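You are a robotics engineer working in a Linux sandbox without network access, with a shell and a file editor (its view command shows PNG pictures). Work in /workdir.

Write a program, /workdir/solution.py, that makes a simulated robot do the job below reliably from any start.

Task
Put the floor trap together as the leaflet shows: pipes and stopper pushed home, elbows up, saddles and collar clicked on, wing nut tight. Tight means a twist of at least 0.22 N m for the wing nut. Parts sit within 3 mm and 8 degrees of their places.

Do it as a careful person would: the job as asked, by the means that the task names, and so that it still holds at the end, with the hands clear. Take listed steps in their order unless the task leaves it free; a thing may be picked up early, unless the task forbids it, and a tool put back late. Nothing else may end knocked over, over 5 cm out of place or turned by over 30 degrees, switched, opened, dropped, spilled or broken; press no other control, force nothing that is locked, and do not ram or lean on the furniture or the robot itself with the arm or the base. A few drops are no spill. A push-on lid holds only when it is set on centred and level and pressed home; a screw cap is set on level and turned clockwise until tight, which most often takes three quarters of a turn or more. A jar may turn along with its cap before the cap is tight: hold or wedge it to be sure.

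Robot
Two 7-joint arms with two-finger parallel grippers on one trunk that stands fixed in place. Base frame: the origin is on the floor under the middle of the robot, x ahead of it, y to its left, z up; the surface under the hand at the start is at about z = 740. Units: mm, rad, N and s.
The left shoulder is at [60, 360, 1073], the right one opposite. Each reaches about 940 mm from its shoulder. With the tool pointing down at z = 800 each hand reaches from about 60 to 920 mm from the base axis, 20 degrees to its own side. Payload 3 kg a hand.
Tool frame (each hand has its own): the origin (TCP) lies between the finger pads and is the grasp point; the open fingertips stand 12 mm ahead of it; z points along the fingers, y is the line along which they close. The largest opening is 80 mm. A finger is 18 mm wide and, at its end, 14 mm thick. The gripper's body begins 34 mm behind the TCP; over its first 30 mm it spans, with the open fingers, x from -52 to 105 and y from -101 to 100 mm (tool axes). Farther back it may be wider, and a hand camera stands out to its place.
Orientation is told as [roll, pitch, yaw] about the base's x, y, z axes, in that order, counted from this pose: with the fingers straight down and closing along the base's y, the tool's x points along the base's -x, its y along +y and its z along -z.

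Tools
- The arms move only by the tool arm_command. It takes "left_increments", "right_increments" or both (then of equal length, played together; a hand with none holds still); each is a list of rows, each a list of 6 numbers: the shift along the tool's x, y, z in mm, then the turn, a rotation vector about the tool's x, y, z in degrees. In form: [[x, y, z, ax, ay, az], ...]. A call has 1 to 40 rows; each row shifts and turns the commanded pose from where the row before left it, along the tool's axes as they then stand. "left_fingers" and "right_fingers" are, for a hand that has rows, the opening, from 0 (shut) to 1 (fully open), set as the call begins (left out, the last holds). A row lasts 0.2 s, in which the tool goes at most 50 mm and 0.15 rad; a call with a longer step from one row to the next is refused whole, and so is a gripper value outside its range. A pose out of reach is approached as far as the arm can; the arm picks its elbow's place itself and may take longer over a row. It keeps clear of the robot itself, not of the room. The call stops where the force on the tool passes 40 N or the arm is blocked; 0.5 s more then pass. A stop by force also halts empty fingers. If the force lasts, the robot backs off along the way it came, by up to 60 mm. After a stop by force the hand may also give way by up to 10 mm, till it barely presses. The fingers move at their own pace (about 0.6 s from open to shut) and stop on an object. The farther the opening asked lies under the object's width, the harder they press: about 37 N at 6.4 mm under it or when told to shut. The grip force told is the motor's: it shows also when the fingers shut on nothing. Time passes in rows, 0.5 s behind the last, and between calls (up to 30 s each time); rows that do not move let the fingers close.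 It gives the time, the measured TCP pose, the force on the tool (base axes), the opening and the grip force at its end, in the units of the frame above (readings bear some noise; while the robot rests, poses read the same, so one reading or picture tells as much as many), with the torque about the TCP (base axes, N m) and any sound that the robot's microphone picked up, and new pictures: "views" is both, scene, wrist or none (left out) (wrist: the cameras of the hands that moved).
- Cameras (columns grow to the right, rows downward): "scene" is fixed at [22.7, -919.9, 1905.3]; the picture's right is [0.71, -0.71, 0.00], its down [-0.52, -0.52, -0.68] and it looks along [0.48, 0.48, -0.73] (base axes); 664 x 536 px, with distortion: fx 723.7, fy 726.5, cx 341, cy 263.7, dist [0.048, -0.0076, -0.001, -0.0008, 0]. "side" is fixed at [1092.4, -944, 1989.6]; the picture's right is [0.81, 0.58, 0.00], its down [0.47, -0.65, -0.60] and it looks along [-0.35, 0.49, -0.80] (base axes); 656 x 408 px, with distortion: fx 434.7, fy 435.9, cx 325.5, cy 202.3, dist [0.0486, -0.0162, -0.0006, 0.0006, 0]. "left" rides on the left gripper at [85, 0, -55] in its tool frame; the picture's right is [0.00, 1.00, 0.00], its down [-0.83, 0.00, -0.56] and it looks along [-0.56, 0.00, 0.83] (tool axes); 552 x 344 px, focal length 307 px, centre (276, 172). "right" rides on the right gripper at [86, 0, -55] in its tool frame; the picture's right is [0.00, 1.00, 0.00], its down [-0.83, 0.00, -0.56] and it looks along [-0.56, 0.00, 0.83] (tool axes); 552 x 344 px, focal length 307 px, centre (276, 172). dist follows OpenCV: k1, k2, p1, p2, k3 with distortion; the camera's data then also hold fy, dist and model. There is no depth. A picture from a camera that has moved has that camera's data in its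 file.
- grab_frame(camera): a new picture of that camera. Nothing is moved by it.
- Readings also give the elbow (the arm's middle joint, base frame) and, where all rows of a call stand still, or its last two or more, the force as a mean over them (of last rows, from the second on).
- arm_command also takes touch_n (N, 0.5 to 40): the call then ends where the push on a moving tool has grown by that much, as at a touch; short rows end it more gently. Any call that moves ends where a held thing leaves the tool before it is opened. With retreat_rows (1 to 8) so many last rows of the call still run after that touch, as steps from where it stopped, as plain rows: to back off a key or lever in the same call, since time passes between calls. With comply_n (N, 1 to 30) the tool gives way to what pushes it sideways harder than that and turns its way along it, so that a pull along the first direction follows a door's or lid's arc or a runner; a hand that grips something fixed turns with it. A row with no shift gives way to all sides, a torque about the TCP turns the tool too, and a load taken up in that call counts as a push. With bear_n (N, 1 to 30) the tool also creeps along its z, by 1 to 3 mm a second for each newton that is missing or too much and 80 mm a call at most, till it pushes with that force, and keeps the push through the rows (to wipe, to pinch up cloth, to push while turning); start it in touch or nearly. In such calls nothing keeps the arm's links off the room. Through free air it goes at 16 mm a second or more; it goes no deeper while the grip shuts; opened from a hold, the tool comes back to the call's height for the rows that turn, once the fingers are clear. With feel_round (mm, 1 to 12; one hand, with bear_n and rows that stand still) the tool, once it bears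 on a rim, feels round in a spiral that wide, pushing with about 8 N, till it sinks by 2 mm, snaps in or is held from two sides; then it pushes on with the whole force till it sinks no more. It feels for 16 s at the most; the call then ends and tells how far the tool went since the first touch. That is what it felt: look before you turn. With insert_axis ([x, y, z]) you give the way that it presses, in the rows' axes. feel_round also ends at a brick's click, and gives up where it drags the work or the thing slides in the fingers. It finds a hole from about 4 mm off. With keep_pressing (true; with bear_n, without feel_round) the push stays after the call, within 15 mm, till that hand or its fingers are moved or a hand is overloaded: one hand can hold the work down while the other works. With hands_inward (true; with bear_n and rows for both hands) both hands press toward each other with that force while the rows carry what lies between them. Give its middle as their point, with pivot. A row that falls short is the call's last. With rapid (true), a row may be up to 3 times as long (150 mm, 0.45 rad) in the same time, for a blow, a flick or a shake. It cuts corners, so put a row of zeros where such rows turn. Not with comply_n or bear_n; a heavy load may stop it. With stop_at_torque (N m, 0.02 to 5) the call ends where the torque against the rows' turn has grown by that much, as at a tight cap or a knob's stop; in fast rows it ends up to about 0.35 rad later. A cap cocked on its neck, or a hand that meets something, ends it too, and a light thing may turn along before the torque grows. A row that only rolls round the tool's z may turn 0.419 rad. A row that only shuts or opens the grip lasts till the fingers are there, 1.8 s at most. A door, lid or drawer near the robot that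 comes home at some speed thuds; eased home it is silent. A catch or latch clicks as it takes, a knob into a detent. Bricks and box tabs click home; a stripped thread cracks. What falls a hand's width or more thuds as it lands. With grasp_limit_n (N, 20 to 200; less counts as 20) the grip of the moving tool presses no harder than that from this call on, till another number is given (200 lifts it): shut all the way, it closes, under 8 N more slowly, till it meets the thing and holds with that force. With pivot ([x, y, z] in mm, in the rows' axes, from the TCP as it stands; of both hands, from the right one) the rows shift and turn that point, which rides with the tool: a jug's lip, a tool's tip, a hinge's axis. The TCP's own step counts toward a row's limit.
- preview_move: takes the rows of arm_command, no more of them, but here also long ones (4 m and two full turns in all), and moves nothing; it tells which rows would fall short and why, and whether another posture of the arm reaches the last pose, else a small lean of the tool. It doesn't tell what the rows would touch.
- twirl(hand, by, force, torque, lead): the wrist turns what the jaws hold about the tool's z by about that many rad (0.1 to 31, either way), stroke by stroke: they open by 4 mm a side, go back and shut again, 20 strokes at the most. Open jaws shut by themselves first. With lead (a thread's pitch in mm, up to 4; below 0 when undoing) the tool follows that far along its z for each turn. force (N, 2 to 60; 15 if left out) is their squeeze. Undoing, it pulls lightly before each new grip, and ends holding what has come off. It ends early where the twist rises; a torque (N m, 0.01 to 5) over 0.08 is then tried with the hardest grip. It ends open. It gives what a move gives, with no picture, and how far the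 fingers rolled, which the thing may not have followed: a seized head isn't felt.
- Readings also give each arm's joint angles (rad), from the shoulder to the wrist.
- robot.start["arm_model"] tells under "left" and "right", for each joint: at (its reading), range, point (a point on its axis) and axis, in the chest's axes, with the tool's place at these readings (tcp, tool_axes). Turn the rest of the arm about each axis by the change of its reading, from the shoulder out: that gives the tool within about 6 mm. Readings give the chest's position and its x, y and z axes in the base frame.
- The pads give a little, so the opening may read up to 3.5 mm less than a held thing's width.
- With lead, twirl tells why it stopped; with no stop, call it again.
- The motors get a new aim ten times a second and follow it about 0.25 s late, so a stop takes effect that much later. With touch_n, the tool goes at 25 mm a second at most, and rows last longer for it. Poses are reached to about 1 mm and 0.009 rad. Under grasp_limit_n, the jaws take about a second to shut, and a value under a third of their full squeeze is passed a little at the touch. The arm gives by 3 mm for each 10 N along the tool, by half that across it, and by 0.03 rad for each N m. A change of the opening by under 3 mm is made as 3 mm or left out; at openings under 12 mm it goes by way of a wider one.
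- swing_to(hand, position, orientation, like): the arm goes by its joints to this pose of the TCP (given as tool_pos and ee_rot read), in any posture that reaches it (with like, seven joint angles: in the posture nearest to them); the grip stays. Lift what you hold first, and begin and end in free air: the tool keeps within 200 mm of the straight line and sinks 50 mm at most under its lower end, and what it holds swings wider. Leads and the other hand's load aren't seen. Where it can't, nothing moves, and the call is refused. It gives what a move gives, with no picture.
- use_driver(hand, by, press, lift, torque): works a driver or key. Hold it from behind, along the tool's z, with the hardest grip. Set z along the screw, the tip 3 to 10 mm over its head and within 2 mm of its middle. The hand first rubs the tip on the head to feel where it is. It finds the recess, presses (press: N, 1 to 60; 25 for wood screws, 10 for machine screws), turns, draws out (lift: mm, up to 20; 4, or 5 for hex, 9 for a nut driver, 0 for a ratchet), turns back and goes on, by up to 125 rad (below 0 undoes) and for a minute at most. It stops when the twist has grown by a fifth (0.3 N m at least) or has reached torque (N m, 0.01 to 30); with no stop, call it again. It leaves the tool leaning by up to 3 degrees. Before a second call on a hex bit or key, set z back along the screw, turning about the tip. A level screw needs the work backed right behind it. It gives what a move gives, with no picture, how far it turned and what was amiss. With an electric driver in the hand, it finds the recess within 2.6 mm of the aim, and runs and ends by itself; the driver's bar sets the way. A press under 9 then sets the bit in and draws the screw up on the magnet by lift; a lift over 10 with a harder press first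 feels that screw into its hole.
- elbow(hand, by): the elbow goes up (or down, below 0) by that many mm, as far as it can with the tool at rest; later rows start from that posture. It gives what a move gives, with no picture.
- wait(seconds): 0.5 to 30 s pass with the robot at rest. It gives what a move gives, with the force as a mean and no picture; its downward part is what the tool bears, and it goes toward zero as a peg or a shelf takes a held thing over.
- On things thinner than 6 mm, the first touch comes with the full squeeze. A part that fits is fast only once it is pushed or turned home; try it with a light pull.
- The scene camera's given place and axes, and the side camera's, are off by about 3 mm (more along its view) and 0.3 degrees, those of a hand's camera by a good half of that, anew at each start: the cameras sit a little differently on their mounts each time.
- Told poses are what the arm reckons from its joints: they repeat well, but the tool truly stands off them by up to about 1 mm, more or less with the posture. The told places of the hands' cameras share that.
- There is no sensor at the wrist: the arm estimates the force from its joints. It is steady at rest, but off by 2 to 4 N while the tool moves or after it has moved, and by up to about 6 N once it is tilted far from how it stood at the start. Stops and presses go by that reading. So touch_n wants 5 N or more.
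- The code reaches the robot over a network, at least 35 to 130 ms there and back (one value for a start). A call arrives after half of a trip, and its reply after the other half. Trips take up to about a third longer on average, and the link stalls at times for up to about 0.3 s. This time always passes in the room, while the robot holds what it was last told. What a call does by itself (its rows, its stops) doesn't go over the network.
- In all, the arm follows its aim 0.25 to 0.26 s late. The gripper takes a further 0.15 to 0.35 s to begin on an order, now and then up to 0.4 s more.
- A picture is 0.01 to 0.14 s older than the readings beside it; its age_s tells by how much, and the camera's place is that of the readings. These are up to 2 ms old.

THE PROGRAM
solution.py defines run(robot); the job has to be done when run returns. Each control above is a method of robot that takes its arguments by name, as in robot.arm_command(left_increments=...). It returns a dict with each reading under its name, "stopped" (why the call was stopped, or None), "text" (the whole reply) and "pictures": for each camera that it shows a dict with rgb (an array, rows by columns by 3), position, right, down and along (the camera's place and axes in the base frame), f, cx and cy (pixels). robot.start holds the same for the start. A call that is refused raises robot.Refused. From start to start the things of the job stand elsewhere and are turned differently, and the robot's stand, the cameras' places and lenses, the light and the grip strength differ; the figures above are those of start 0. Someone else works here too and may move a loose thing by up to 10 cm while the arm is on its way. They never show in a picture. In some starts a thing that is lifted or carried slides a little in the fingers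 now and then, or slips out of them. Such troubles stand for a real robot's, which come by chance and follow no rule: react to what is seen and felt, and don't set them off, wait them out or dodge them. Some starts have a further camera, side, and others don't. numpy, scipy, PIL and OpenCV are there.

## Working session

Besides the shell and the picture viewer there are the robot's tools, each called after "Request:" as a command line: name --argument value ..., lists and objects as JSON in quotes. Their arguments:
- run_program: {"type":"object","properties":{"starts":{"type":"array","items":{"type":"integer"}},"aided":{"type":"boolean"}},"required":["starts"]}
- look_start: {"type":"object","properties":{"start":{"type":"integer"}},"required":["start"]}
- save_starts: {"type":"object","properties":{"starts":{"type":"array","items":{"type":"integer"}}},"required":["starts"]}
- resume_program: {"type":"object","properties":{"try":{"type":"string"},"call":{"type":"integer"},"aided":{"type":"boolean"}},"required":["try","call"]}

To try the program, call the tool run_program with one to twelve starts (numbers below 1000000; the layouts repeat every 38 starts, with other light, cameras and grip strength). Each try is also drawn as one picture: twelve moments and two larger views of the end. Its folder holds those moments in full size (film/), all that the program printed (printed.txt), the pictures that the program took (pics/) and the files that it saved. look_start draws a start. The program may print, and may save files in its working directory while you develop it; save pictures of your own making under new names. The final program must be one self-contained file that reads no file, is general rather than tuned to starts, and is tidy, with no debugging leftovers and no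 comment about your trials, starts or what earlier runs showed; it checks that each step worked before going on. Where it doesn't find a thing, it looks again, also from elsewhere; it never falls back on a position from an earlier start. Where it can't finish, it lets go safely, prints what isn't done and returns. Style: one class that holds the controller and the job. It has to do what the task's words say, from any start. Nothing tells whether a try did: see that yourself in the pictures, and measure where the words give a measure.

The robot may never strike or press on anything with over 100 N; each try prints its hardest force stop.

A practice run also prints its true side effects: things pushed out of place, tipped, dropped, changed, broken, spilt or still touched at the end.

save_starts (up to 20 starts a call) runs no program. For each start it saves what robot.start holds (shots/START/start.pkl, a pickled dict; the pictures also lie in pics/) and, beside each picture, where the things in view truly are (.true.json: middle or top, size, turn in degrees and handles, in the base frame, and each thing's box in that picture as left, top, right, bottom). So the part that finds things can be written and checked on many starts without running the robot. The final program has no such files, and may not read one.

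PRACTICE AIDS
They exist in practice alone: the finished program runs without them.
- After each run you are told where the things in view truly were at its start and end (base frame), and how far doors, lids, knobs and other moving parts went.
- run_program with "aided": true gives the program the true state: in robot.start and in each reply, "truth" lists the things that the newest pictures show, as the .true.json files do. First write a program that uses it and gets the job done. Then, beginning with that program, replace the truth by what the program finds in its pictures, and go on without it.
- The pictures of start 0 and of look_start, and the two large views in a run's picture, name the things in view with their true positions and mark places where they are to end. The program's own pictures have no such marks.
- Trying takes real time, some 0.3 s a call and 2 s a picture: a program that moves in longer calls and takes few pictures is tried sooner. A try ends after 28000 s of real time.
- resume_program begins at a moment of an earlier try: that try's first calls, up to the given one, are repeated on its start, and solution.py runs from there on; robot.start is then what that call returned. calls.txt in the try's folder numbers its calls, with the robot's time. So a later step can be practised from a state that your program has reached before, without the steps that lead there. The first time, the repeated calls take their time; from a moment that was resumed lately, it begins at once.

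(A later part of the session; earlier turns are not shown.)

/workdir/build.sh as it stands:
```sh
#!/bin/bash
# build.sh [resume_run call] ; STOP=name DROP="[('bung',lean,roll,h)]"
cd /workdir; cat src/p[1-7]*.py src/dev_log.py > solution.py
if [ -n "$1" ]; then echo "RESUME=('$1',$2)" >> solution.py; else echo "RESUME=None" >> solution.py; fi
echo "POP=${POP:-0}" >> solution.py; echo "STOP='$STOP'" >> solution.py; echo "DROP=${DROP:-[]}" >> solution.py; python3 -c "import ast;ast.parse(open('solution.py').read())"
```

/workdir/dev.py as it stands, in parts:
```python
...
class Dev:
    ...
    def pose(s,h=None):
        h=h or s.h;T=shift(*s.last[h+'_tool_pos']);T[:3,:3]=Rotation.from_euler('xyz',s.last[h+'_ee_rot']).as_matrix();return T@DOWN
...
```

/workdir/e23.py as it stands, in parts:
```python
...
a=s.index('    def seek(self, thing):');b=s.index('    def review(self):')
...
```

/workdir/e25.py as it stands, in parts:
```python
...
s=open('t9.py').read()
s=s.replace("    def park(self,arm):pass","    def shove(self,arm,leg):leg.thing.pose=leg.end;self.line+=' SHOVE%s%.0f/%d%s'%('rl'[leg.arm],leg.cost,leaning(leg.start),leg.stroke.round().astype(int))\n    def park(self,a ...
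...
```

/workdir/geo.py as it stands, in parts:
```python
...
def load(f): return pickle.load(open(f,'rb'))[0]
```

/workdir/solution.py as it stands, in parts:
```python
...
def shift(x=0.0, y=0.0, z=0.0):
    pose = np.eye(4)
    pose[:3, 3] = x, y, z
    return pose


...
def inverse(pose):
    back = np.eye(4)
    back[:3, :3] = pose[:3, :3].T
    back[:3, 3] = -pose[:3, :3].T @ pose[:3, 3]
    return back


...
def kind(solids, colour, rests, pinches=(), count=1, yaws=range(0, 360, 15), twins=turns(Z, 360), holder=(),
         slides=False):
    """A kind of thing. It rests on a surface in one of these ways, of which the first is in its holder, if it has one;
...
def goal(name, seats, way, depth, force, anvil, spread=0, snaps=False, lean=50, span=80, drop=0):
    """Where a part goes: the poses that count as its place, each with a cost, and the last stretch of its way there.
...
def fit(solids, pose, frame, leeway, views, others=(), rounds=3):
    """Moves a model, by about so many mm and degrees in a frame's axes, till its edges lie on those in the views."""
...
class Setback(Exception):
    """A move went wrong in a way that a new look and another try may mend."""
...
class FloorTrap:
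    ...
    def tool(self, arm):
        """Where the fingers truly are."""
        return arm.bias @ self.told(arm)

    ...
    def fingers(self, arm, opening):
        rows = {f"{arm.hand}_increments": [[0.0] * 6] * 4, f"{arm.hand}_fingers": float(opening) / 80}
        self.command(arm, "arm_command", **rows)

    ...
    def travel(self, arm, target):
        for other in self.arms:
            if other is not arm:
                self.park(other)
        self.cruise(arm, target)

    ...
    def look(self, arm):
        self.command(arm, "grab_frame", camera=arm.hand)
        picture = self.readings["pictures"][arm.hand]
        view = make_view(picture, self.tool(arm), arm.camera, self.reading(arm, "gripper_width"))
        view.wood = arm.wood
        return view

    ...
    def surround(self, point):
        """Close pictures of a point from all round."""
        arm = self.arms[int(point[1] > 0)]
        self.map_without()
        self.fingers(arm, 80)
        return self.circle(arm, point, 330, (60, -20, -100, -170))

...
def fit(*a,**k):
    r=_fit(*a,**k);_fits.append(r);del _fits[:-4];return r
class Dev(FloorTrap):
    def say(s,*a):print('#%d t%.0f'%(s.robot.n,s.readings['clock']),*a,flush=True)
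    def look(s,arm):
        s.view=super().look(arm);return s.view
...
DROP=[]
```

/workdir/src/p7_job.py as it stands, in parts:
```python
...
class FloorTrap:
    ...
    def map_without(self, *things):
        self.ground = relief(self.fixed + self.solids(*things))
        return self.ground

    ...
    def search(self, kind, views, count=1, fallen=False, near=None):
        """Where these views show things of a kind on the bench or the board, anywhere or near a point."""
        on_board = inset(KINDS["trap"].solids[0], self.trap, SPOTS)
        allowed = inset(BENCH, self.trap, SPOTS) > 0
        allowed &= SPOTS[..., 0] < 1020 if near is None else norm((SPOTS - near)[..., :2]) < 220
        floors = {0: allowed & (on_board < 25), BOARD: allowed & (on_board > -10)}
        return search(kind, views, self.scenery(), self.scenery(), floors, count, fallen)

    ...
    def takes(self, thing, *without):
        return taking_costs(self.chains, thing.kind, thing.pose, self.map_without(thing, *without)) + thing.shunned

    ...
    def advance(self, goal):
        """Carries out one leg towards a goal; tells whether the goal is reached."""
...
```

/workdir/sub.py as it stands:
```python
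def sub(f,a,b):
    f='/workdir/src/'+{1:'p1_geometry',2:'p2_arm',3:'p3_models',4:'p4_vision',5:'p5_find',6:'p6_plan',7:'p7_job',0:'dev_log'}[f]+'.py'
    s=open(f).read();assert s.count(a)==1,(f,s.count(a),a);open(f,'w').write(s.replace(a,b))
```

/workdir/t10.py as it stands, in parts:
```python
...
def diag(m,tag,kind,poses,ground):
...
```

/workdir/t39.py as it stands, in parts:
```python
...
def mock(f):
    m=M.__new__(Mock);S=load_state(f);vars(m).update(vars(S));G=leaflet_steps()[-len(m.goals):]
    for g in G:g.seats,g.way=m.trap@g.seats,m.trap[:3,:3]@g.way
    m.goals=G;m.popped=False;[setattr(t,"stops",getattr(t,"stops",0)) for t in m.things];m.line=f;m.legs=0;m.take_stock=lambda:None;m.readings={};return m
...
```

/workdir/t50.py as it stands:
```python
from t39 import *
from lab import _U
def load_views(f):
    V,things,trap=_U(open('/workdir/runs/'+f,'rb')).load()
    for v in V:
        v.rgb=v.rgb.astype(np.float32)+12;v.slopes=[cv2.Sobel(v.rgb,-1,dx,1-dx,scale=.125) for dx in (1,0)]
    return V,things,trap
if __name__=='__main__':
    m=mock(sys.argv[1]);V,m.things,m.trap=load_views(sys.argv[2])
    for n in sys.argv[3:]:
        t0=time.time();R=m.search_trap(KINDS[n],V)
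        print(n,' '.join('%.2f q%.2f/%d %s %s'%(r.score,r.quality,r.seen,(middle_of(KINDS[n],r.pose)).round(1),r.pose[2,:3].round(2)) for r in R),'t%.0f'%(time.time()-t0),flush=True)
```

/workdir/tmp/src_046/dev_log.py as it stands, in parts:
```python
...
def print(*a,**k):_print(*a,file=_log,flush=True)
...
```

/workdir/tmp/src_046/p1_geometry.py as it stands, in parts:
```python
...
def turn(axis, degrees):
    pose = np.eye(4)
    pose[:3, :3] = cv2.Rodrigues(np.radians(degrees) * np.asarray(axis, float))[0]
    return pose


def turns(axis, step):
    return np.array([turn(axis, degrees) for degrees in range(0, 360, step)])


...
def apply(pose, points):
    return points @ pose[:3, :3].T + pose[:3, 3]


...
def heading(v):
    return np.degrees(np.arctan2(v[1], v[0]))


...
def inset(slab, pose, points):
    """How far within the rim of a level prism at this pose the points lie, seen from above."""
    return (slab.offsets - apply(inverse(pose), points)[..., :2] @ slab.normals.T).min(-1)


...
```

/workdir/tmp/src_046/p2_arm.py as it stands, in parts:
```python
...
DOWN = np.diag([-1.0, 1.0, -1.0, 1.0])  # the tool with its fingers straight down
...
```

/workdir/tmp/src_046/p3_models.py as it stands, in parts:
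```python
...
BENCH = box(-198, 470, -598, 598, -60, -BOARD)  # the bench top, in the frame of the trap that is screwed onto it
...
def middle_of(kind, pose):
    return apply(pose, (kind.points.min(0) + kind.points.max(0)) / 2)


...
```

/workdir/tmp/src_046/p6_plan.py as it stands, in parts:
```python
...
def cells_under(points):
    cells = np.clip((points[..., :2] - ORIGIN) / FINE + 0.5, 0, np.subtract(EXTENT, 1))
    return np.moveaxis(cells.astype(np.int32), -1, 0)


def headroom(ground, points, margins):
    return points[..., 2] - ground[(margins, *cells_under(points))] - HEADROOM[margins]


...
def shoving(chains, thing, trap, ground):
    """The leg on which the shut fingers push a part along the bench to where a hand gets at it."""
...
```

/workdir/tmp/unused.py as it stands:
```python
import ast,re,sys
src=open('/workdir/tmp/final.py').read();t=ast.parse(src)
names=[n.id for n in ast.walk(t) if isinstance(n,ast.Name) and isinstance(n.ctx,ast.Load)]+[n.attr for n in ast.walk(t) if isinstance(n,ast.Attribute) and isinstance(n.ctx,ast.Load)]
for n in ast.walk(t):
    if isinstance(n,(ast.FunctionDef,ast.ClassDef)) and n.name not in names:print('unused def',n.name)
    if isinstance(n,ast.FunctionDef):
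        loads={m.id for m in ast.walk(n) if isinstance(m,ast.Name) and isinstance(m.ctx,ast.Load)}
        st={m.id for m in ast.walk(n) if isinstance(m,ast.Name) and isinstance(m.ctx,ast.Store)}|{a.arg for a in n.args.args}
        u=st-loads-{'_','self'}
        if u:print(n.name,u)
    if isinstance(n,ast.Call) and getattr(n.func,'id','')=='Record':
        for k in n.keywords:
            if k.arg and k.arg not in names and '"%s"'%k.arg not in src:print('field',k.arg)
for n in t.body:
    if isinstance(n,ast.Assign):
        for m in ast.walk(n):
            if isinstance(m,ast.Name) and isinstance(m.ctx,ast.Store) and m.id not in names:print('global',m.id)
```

```bash
cd /workdir && export OMP_NUM_THREADS=1 && cat > e29.py <<'EOF'
from sub import sub
sub(7,'''        for closely in (False, True):
            views = self.surround(thing.pose[:3, 3]) if closely else [self.look(arm)]
            found = fit(kind.solids, thing.pose, thing.pose, [2 + 3 * closely] * 6, views, others)
''','''        for closely in (False, True):
            views = self.surround(thing.pose[:3, 3]) if closely else [self.look(arm)]
            found = max((fit(kind.solids, thing.pose, thing.pose, [leeway] * 6, views, others)
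                         for leeway in (2, 5)[:1 + closely]), key=lambda found: found.quality)
''')
sub(0,'''        if todo:
''','''        if todo and todo[0][1]=='seat':
            DROP.remove(todo[0]);_,_,d,h=todo[0];s.say('DROP',todo[0]);s.travel(arm,shift(*d,h)@shift(*-goal.way*(goal.depth+8))@seat@arm.grip)
            th=arm.held;th.pose=s.tool(arm)@inverse(arm.grip);arm.held=None;th.lost=True;s.fingers(arm,arm.opening+10 if arm.opening<70 else 80);raise Setback('dev drop')
        if todo:
''')
EOF
python3 e29.py; grep TAKE runs/046_start132/log.txt | awk '{print $1,$4,$NF}' | tr '\n' ';'; DROP="[('bung','seat',(0,0),60),('collar','seat',(0,0),60),('lid','seat',(0,0),60),('nut','seat',(0,0),60)]" ./build.sh 046_start132 $(grep "TAKE bung.*home" runs/046_start132/log.txt | tail -1 | awk '{print substr($1,2)}'); tail -4 solution.py
```

```text
#98 baffle home;#119 outlet 779.];#140 outlet home;#148 outlet home;#174 stopper home;#205 branch home;#240 branch home;#276 branch home;#308 saddle 748.];#329 saddle 740.];#347 saddle home;#377 saddle 752.];#396 saddle home;#427 saddle 740.];#448 saddle home;#476 bung home;#518 bung home;#552 bung home;#588 collar home;#631 lid home;#660 nut home;RESUME=('046_start132',552)
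POP=0
STOP=''
DROP=[('bung','seat',(0,0),60),('collar','seat',(0,0),60),('lid','seat',(0,0),60),('nut','seat',(0,0),60)]
```

Request:
resume_program --try "runs/046_start132" --call 552

```text
start 132: the program ran to its end; ended at 2066 s after 472 calls; force stops 0; side effects: none; picture: runs/047_start132/film.png
truly, at the start (base frame, mm): test bung middle [508.0, 376.0, 756.0], turned -177.0 degrees; test bung middle [647.0, 135.0, 756.0], turned -161.0 degrees; test bung middle [822.0, 74.0, 756.0], turned -31.0 degrees; siphon baffle middle [731.0, -355.0, 787.0], turned -90.0 degrees; sealing lid middle [653.0, -508.0, 752.0], turned 22.0 degrees; inlet branch middle [509.0, 184.0, 777.0], turned 169.0 degrees; pipe saddle middle [658.0, -336.0, 748.0], turned 178.0 degrees; inlet branch middle [597.0, 270.0, 777.0], turned 174.0 degrees; pipe saddle middle [576.0, -376.0, 748.0], turned -2.0 degrees; inlet branch middle [692.0, 256.0, 777.0], turned 179.0 degrees; pipe saddle middle [810.0, -198.0, 748.0], turned 174.0 degrees; blanking stopper middle [829.0, 187.0, 763.0], turned 171.0 degrees; outlet pipe middle [768.0, 295.0, 772.0], turned -180.0 degrees; riser collar middle [901.0, -400.0, 759.0], turned -47.0 degrees; wing nut middle [468.0, -363.0, 750.0], turned -31.0 degrees
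truly, at the end (base frame, mm): test bung middle [519.0, -172.0, 831.0], turned -90.0 degrees; test bung middle [692.0, 69.0, 831.0], turned 88.0 degrees; test bung middle [693.0, -229.0, 832.0], turned -90.0 degrees; siphon baffle middle [669.0, -81.0, 830.0], turned 90.0 degrees; sealing lid middle [645.0, -80.0, 892.0], turned -145.0 degrees; inlet branch middle [682.0, -194.0, 791.0], turned 18.0 degrees; pipe saddle middle [677.0, 18.0, 784.0], turned 72.0 degrees; inlet branch middle [548.0, -150.0, 791.0], turned -54.0 degrees; pipe saddle middle [562.0, -141.0, 784.0], turned -144.0 degrees; inlet branch middle [682.0, 33.0, 791.0], turned 162.0 degrees; pipe saddle middle [677.0, -178.0, 784.0], turned -72.0 degrees; blanking stopper middle [580.0, -33.0, 777.0], turned -126.0 degrees; outlet pipe middle [754.0, -80.0, 814.0], turned 90.0 degrees; riser collar middle [645.0, -80.0, 868.0], turned -18.0 degrees; wing nut middle [645.0, -80.0, 915.0], turned -82.0 degrees
```

```bash
cd /workdir && grep -E "DROP|search|seek|TAKE|Trying|Stopp|Not done|put tog|tight|push|end pics" runs/047_start132/log.txt | cut -c1-130
```

```text
#552 t1017 TAKE bung l [508. 376. 756.] cost 0.6 w12 lean 0>0 sw [0. 0. 0.] home
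#561 t1034 DROP ('bung', 'seat', (0, 0), 60)
Trying again: dev drop.
#584 t1080 search bung 4 0.19[ 709 -174  759][ 0.3 -0.8  0.4]
#597 t1118 search ON TRAP bung 4 0.97[ 519 -171  833][ 0. -0.  1.]
#612 t1176 search bung 4 
#612 t1176 seek bung [ 519. -172.  832.] tilt 0
#612 t1176 TAKE bung l [ 519. -172.  832.] cost 0.6 w12 lean 0>0 sw [0. 0. 0.] home
   push False calls 14 F [-10.7  11.9  25.6] ahead 0.3
#651 t1243 TAKE collar r [ 901. -400.  759.] cost 2.8 w10 lean 20>20 sw [0. 0. 0.] home
#663 t1272 DROP ('collar', 'seat', (0, 0), 60)
Trying again: dev drop.
#680 t1303 search collar 4 0.32[ 450 -153  801][-0.6  0.6  0.5]
#695 t1342 search ON TRAP collar 4 0.67[640 -91 870][0.1 0.2 1. ]
#710 t1389 search collar 4 0.19[ 460 -155  795][-0.6 -0.6  0.6]
#710 t1389 seek collar [640. -91. 870.] tilt 13
#710 t1389 TAKE collar l [640. -91. 870.] cost 3.3 w10 lean 18>20 sw [0. 0. 0.] home
   push False calls 5 F [-0.4  1.1  6.7] ahead 0.6
   push True calls 7 F [-6.  -4.6 17.5] ahead 6.6
#758 t1484 TAKE lid r [ 653. -508.  752.] cost 0.7 w32 lean 0>0 sw [0. 0. 0.] home
#768 t1506 DROP ('lid', 'seat', (0, 0), 60)
Trying again: dev drop.
#785 t1539 search lid 4 0.25[ 473 -142  803][-0.6 -0.6 -0.5]
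#800 t1576 search ON TRAP lid 4 0.85[645 -80 893][-0. -0.  1.]
#814 t1619 search lid 4 0.24[ 457 -191  795][-0.8  0.3  0.5]
#814 t1619 seek lid [645. -80. 893.] tilt 0
#814 t1619 TAKE lid l [645. -80. 893.] cost 0.7 w32 lean 0>0 sw [0. 0. 0.] home
   push False calls 8 F [-3.5  1.7 11.8] ahead 0.4
#846 t1688 TAKE nut r [ 468. -362.  750.] cost 0.1 w18 lean 0>0 sw [0. 0. 0.] home
#859 t1719 DROP ('nut', 'seat', (0, 0), 60)
Trying again: dev drop.
#876 t1753 search nut 4 0.36[ 723 -295  774][-0.8  0.5 -0.3]
#891 t1792 search ON TRAP nut 4 0.89[645 -80 922][-0. -0.  1.]
#905 t1849 search nut 4 0.32[ 723 -310  766][ 1.  -0.1 -0.2]
#905 t1849 seek nut [645. -80. 922.] tilt 1
#905 t1849 TAKE nut r [645. -80. 922.] cost 0.1 w18 lean 1>0 sw [0. 0. 0.] home
   push False calls 5 F [-0.8 -1.6  6.4] ahead -0.5
   tight True
The floor trap is put together.
#1024 t2066 end pics 75 cpu 210
```

```bash
cd /workdir && STOP=saddle DROP="[('baffle','seat',(0,0),60),('stopper','seat',(0,0),60),('branch','seat',(0,0),60),('outlet','seat',(0,0),60)]" ./build.sh 046_start132 98
```

```text
(no output)
```

Request:
resume_program --try "runs/046_start132" --call 98

```text
start 132: the program ran to its end; ended at 844 s after 280 calls; force stops 0; side effects: none; picture: runs/048_start132/film.png
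truly, at the start (base frame, mm): test bung middle [508.0, 376.0, 756.0], turned -177.0 degrees; test bung middle [647.0, 135.0, 756.0], turned -161.0 degrees; test bung middle [822.0, 74.0, 756.0], turned -31.0 degrees; siphon baffle middle [731.0, -355.0, 787.0], turned -90.0 degrees; sealing lid middle [653.0, -508.0, 752.0], turned 22.0 degrees; inlet branch middle [509.0, 184.0, 777.0], turned 169.0 degrees; pipe saddle middle [658.0, -336.0, 748.0], turned 178.0 degrees; inlet branch middle [597.0, 270.0, 777.0], turned 174.0 degrees; pipe saddle middle [576.0, -376.0, 748.0], turned -2.0 degrees; inlet branch middle [692.0, 256.0, 777.0], turned 179.0 degrees; pipe saddle middle [810.0, -198.0, 748.0], turned 174.0 degrees; blanking stopper middle [829.0, 187.0, 763.0], turned 171.0 degrees; outlet pipe middle [768.0, 295.0, 772.0], turned -180.0 degrees; riser collar middle [901.0, -400.0, 759.0], turned -47.0 degrees; wing nut middle [468.0, -363.0, 750.0], turned -31.0 degrees
truly, at the end (base frame, mm): test bung middle [508.0, 376.0, 756.0], turned -177.0 degrees; test bung middle [647.0, 135.0, 756.0], turned -161.0 degrees; test bung middle [822.0, 74.0, 756.0], turned -31.0 degrees; siphon baffle middle [669.0, -80.0, 830.0], turned 90.0 degrees; sealing lid middle [653.0, -508.0, 752.0], turned 22.0 degrees; inlet branch middle [728.0, -185.0, 772.0], turned -99.0 degrees; pipe saddle middle [658.0, -336.0, 748.0], turned 178.0 degrees; inlet branch middle [597.0, 270.0, 777.0], turned 174.0 degrees; pipe saddle middle [576.0, -376.0, 748.0], turned -2.0 degrees; inlet branch middle [692.0, 256.0, 777.0], turned 179.0 degrees; pipe saddle middle [810.0, -198.0, 748.0], turned 174.0 degrees; blanking stopper middle [580.0, -33.0, 777.0], turned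 -126.0 degrees; outlet pipe middle [754.0, -80.0, 814.0], turned 90.0 degrees; riser collar middle [901.0, -400.0, 759.0], turned -47.0 degrees; wing nut middle [468.0, -363.0, 750.0], turned -31.0 degrees
```

```bash
cd /workdir && grep -E "DROP|SHOVE|search|seek|TAKE|Trying|Stopp|Not done|put tog|tight|push|end pics" runs/048_start132/log.txt | cut -c1-130; ls runs/048_start132/state* | tr '\n' ' '
```

```text
#98 t196 TAKE baffle r [ 731. -355.  787.] cost 0.6 w32 lean 8>10 sw [0. 0. 0.] home
#107 t220 DROP ('baffle', 'seat', (0, 0), 60)
Trying again: dev drop.
#125 t254 search baffle 4 0.39[ 504 -298  807][0.  0.8 0.7]
#140 t296 search ON TRAP baffle 4 0.62[669 -80 830][-0. -0.  1.]
#156 t352 search baffle 4 0.35[ 503 -298  808][0.  0.8 0.6]
#156 t352 seek baffle [669. -80. 830.] tilt 2
#156 t352 TAKE baffle r [669. -80. 830.] cost 0.5 w32 lean 10>10 sw [0. 0. 0.] home
   push False calls 0 F [ 0.6 -1.2  0.8] ahead 0.0
#178 t415 TAKE outlet l [768. 294. 771.] cost 6.5 w57 lean 18>17 sw [0. 0. 0.] [ 580. -220.  779.]
#199 t459 TAKE outlet r [ 580. -220.  779.] cost 0.9 w50 lean 3>0 sw [0. 0. 0.] home
#212 t487 DROP ('outlet', 'seat', (0, 0), 60)
Trying again: dev drop.
#234 t531 search outlet 4 0.98[823 -82 767][ 0.  -0.3  0.9]
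#234 t531 seek outlet [823. -82. 767.] tilt 0
#234 t531 TAKE outlet r [823. -82. 767.] cost 9.8 w50 lean 3>3 sw [0. 0. 0.] [ 780. -440.  767.]
#251 t575 TAKE outlet r [ 780. -440.  767.] cost 0.9 w50 lean 3>0 sw [0. 0. 0.] home
   push True calls 8 F [19.7  4.3 -4.4] ahead -0.4
#278 t614 TAKE stopper l [829. 187. 763.] cost 3.0 w45 lean 20>20 sw [0. 0. 0.] home
#291 t640 DROP ('stopper', 'seat', (0, 0), 60)
Trying again: dev drop.
#313 t684 search stopper 4 1.03[554 -14 775][0.  0.7 0.7]
#313 t684 seek stopper [554. -14. 775.] tilt 0
#313 t684 TAKE stopper l [554. -14. 775.] cost 2.6 w45 lean 20>20 sw [0. 0. 0.] home
   push True calls 7 F [-11.3  10.7   0.8] ahead -0.2
#343 t744 TAKE branch r [509. 184. 776.] cost 2.6 w47 lean 7>10 sw [0. 0. 0.] home
#356 t773 DROP ('branch', 'seat', (0, 0), 60)
Trying again: dev drop.
#375 t811 search branch 4 0.94[ 727 -185  772][-0.  -1.  -0.2]
#375 t811 seek branch [ 727. -185.  772.] tilt 101
Stopping: no grip leads the branch to its place.
Not done: branch, branch, branch, saddle, saddle, saddle, bung, bung, bung, collar, lid, nut
#378 t844 end pics 51 cpu 122
runs/048_start132/state_111.pkl runs/048_start132/state_178.pkl runs/048_start132/state_199.pkl runs/048_start132/state_217.pkl runs/048_start132/state_251.pkl runs/048_start132/state_278.pkl runs/048_start132/state_296.pkl runs/048_start132/state_343.pkl runs/048_start132/state_361.pkl runs/048_start132/state_98.pkl 
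```

```bash
cd /workdir && export OMP_NUM_THREADS=1 && cat > t58.py <<'EOF'
from t50 import *
import os
run,st_,vw,name=sys.argv[1:5];m=mock('%s/state_%s.pkl'%(run,st_));th=next(t for t in m.things if t.name==name and t.lost);f='tmp/pose_%s_%s.npy'%(run,vw)
if not os.path.exists(f):
    V,_,_=load_views('%s/views_%s.pkl'%(run,vw));R=m.search(th.kind,V,1,True,middle_of(th.kind,th.pose));np.save(f,R[0].pose)
th.pose=np.load(f);th.lost=False
if __name__=='__main__':
    print((inverse(m.trap)@th.pose).round(2));ground=m.map_without(th);diag(m,'take',th.kind,th.pose[None],ground);pts=apply(th.pose,th.kind.points);print('low',pts[:,2].min())
    print([(l,int(heading(w)),round(float(headroom(ground,pts+np.multiply.outer(np.linspace(8,l,8),w)[:,None],0).min()))) for l,w in product((40,),turns(Z,15)[:,:3,0])])
    s=shoving(m.chains,th,m.trap,ground);print('shove',s.cost,getattr(s,'stroke',None))
    im=np.clip((m.map_without()[0]-738)*3,0,255).astype(np.uint8);a,b=cells_under(middle_of(th.kind,th.pose));im=np.pad(im,150)[a+50:a+250,b+30:b+270][::-1,::-1];cv2.imwrite('tmp/a.png',cv2.resize(cv2.applyColorMap(im,cv2.COLORMAP_TURBO),None,fx=2,fy=2))
EOF
python3 t58.py 048_start132 361 375 branch
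```

```text
[[   0.99   -0.04    0.14  116.96]
 [  -0.15   -0.18    0.97 -123.58]
 [  -0.01   -0.98   -0.19   22.33]
 [   0.      0.      0.      1.  ]]
take grips 758 own 74 body 0 fingers 20 both 0 | r ik 48 +hand 0 +arm 0 | l ik 28 +hand 0 +arm 0
low 741.5704531033412
[(40, 0, -8), (40, 14, -17), (40, 29, -5), (40, 45, -30), (40, 59, -43), (40, 75, -47), (40, 90, -92), (40, 105, -92), (40, 119, -87), (40, 135, -36), (40, 150, -30), (40, 165, -20), (40, 180, -19), (40, -165, -19), (40, -149, -17), (40, -135, -11), (40, -120, -11), (40, -105, -11), (40, -90, -11), (40, -75, -14), (40, -59, -14), (40, -45, -14), (40, -30, -14), (40, -14, -12)]
shove inf None
```

View /workdir/tmp/a.png

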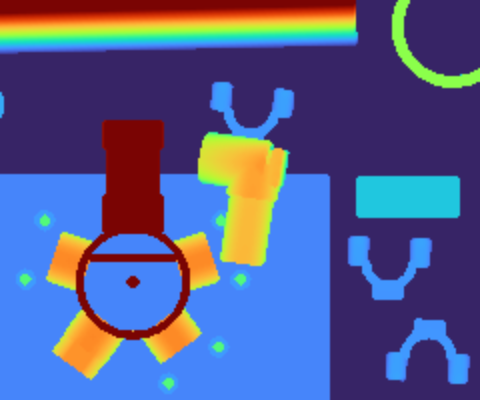

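```bash
cd /workdir && export OMP_NUM_THREADS=1 && cat > e30.py <<'EOF'
from sub import sub
sub(6,'''        if headroom(ground, points + track, 0).min() < -3 or inset(BENCH, trap, points + track[-1]).min() < 50:
''','''        if (headroom(ground, points + track, 0) < snug).any() or inset(BENCH, trap, points + track[-1]).min() < 50:
''')
sub(6,'''    leans = np.array([yaw @ turn(Y, lean) @ DOWN for yaw in turns(Z, 30) for lean in range(-45, 46, 15)])
''','''    snug = np.minimum(headroom(ground, points, 1), 0) - 2
    leans = np.array([yaw @ turn(Y, lean) @ DOWN for yaw in turns(Z, 30) for lean in range(-45, 46, 15)])
''')
sub(7,'''    def cleared(self, thing, planner):''','''    def pushing(self, thing, *without):
        return shoving(self.chains, thing, self.trap, self.map_without(thing, *without))

    def cleared(self, thing, planner):''')
sub(7,'''        if not np.isfinite(leg.cost):
            push = shoving(self.chains, thing, self.trap, self.map_without(thing))
            leg = push if push.cost < self.takes(thing).min() else leg
        return leg
''','''        if not np.isfinite(leg.cost) and (push := self.cleared(thing, self.pushing)).cost < self.takes(thing).min():
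            return push
        return leg
''')
EOF
python3 e30.py; cat > t59.py <<'EOF'
from t58 import *
for _ in range(8):
    if m.advance(m.goals[0]):break
print(m.line)
EOF
python3 t59.py 048_start132 361 375 branch
```

```text
048_start132/state_361.pkl *sad:r17(3>3) SHOVEr6/14[ 20 -35   0] bra:r13(10>59) bra:r12(10>20) bra:r1(3>0)
```

```bash
cd /workdir && head -2 runs/048_start132/calls.txt; tail -1 runs/048_start132/calls.txt; STOP=saddle ./build.sh 048_start132 361; python3 - <<'EOF'
s=open('/workdir/solution.py').read()
s=s.replace("DROP=[]","DROP=[('branch','skip',0,0),('branch','seat',(0,0),60),('branch','skip',0,0),('branch','seat',(0,0),60)]")
s=s.replace("        if todo and todo[0][1]=='seat':","        if todo and todo[0][1]=='skip':\n            DROP.remove(todo[0]);todo=[]\n        if todo and todo[0][1]=='seat':")
open('/workdir/solution.py','w').write(s)
from sub import sub
sub(0,"        if todo and todo[0][1]=='seat':","        if todo and todo[0][1]=='skip':\n            DROP.remove(todo[0]);todo=[]\n        if todo and todo[0][1]=='seat':")
EOF
```

```text
1 4.3 s arm_command
2 5.5 s swing_to
378 844.4 s arm_command
```

Request:
resume_program --try "runs/048_start132" --call 361

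```text
start 132: the program ran to its end; ended at 1575 s after 351 calls; force stops 0; side effects: none; picture: runs/049_start132/film.png
truly, at the start (base frame, mm): test bung middle [508.0, 376.0, 756.0], turned -177.0 degrees; test bung middle [647.0, 135.0, 756.0], turned -161.0 degrees; test bung middle [822.0, 74.0, 756.0], turned -31.0 degrees; siphon baffle middle [731.0, -355.0, 787.0], turned -90.0 degrees; sealing lid middle [653.0, -508.0, 752.0], turned 22.0 degrees; inlet branch middle [509.0, 184.0, 777.0], turned 169.0 degrees; pipe saddle middle [658.0, -336.0, 748.0], turned 178.0 degrees; inlet branch middle [597.0, 270.0, 777.0], turned 174.0 degrees; pipe saddle middle [576.0, -376.0, 748.0], turned -2.0 degrees; inlet branch middle [692.0, 256.0, 777.0], turned 179.0 degrees; pipe saddle middle [810.0, -198.0, 748.0], turned 174.0 degrees; blanking stopper middle [829.0, 187.0, 763.0], turned 171.0 degrees; outlet pipe middle [768.0, 295.0, 772.0], turned -180.0 degrees; riser collar middle [901.0, -400.0, 759.0], turned -47.0 degrees; wing nut middle [468.0, -363.0, 750.0], turned -31.0 degrees
truly, at the end (base frame, mm): test bung middle [508.0, 376.0, 756.0], turned -177.0 degrees; test bung middle [646.0, 135.0, 757.0], turned -162.0 degrees; test bung middle [822.0, 74.0, 756.0], turned -31.0 degrees; siphon baffle middle [669.0, -80.0, 830.0], turned 90.0 degrees; sealing lid middle [653.0, -508.0, 752.0], turned 22.0 degrees; inlet branch middle [682.0, -194.0, 791.0], turned 18.0 degrees; pipe saddle middle [658.0, -336.0, 748.0], turned 178.0 degrees; inlet branch middle [548.0, -150.0, 791.0], turned -54.0 degrees; pipe saddle middle [576.0, -376.0, 748.0], turned -2.0 degrees; inlet branch middle [682.0, 33.0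, 791.0], turned 162.0 degrees; pipe saddle middle [520.0, 180.0, 748.0], turned -120.0 degrees; blanking stopper middle [580.0, -33.0, 777.0], turned -126.0 degrees; outlet pipe middle [754.0, -80.0, 814.0], turned 90.0 degrees; riser collar middle [901.0, -400.0, 759.0], turned -47.0 degrees; wing nut middle [468.0, -363.0, 750.0], turned -31.0 degrees
```

```bash
cd /workdir && grep -E "DROP|SHOVE|search|seek|TAKE|Trying|Stopp|Not done|put tog|tight|push|end pics|limit" runs/049_start132/log.txt | cut -c1-130
```

```text
#375 t811 search branch 4 0.95[ 728 -185  772][-0.  -1.  -0.2]
#375 t811 seek branch [ 728. -185.  772.] tilt 101
#375 t811 TAKE saddle r [ 810. -198.  748.] cost 17.4 w16 lean 4>4 sw [0. 0. 0.] [534. 205. 748.]
#394 t873 SHOVE branch right cost 5.8 lean 15 [ 715.  -148.9  787.6] [ 20.  -34.6   0. ]
#417 t920 search branch 4 0.95[ 730 -201  778][-0.  -1.   0.2]
#417 t920 seek branch [ 730. -201.  778.] tilt 78
#417 t920 TAKE branch r [ 730. -201.  778.] cost 11.3 w47 lean 8>58 sw [0. 0. 0.] [ 561. -549.  769.]
#452 t1008 search branch 4 0.83[ 548 -587  777][0.1 0.  1. ]
#452 t1008 seek branch [ 548. -587.  777.] tilt 1
#452 t1008 TAKE branch r [ 548. -587.  777.] cost 1.1 w47 lean 4>0 sw [0. 0. 0.] home
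   push True calls 13 F [  7.9 -18.7  -2. ] ahead -2.4
#487 t1082 TAKE branch l [692. 256. 776.] cost 2.0 w47 lean 3>0 sw [0. 0. 0.] home
#499 t1104 DROP ('branch', 'seat', (0, 0), 60)
Trying again: dev drop.
#520 t1143 search branch 4 0.95[644  52 775][ 0. -1.  0.]
#520 t1143 seek branch [644.  52. 775.] tilt 89
#520 t1143 TAKE branch r [644.  52. 775.] cost 17.9 w47 lean 21>83 sw [0. 0. 0.] [ 526. -442.  771.]
#556 t1238 search branch 4 0.85[ 540 -480  777][0.1 0.  1. ]
#556 t1238 seek branch [ 540. -480.  777.] tilt 0
#556 t1238 TAKE branch r [ 540. -480.  777.] cost 4.4 w47 lean 4>0 sw [0. 0. 0.] home
   push False calls 18 F [16.2 33.1 -4.5] ahead -3.9
   push True calls 11 F [ 5.2 15.8 -0.2] ahead 4.9
#619 t1356 TAKE branch l [597. 270. 776.] cost 1.1 w47 lean 3>0 sw [0. 0. 0.] home
#629 t1377 DROP ('branch', 'seat', (0, 0), 60)
Trying again: dev drop.
#652 t1423 search branch 4 1.01[ 571 -190  776][-0. -1.  0.]
#652 t1423 seek branch [ 571. -190.  776.] tilt 89
#652 t1423 TAKE branch r [ 571. -190.  776.] cost 15.2 w47 lean 11>73 sw [0. 0. 0.] [ 526. -442.  771.]
#684 t1510 search branch 4 0.54[ 543 -481  776][0.  0.3 1. ]
#684 t1510 seek branch [ 538. -481.  778.] tilt 3
#684 t1510 TAKE branch r [ 538. -481.  778.] cost 1.2 w47 lean 5>0 sw [0. 0. 0.] home
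   push True calls 7 F [-11.9  -8.7   2.3] ahead -1.3
#712 t1575 end pics 57 cpu 183
```

```bash
cd /workdir && ls && wc -l src/p*.py && cat src/p[1-7]*.py > tmp/final.py && awk 'length>120' tmp/final.py | head; python3 tmp/unused.py; cat build.sh
```

```text
ba.py
base.py
build.sh
crop.py
dev.py
e1.py
e10.py
e11.py
e12.py
e13.py
e14.py
e15.py
e16.py
e17.py
e2.py
e20.py
e21.py
e22.py
e23.py
e24.py
e25.py
e26.py
e27.py
e28.py
e29.py
e3.py
e30.py
e4.py
e5.py
e6.py
e7.py
e8.py
e9.py
ev.sh
exp.py
geo.py
kin.py
lab.py
last.sh
m_grip.py
m_parts.py
m_trap.py
m_trap2.py
m_trap3.py
m_x.py
meas.py
mon.sh
pics
runs
sheet.py
shots
solution.py
src
stable.py
start0
sub.py
t1.py
t10.py
t11.py
t12.py
t13.py
t14.py
t15.py
t16.py
t17.py
t18.py
t19.py
t2.py
t20.py
t21.py
t22.py
t23.py
t24.py
t25.py
t26.py
t27.py
t28.py
t29.py
t3.py
t30.py
t31.py
t32.py
t33.py
t34.py
t35.py
t36.py
t37.py
t38.py
t39.py
t4.py
t40.py
t41.py
t42.py
t43.py
t44.py
t5.py
t50.py
t51.py
t52.py
t53.py
t54.py
t55.py
t56.py
t57.py
t58.py
t59.py
t6.py
t7.py
t8.py
t9.py
tmp
truth.py
  167 src/p1_geometry.py
   56 src/p2_arm.py
  175 src/p3_models.py
  141 src/p4_vision.py
  176 src/p5_find.py
  342 src/p6_plan.py
  752 src/p7_job.py
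 1809 total
unused def run
unused def __init__
#!/bin/bash
# build.sh [resume_run call] ; STOP=name DROP="[('bung',lean,roll,h)]"
cd /workdir; cat src/p[1-7]*.py src/dev_log.py > solution.py
if [ -n "$1" ]; then echo "RESUME=('$1',$2)" >> solution.py; else echo "RESUME=None" >> solution.py; fi
echo "POP=${POP:-0}" >> solution.py; echo "STOP='$STOP'" >> solution.py; echo "DROP=${DROP:-[]}" >> solution.py; python3 -c "import ast;ast.parse(open('solution.py').read())"
```

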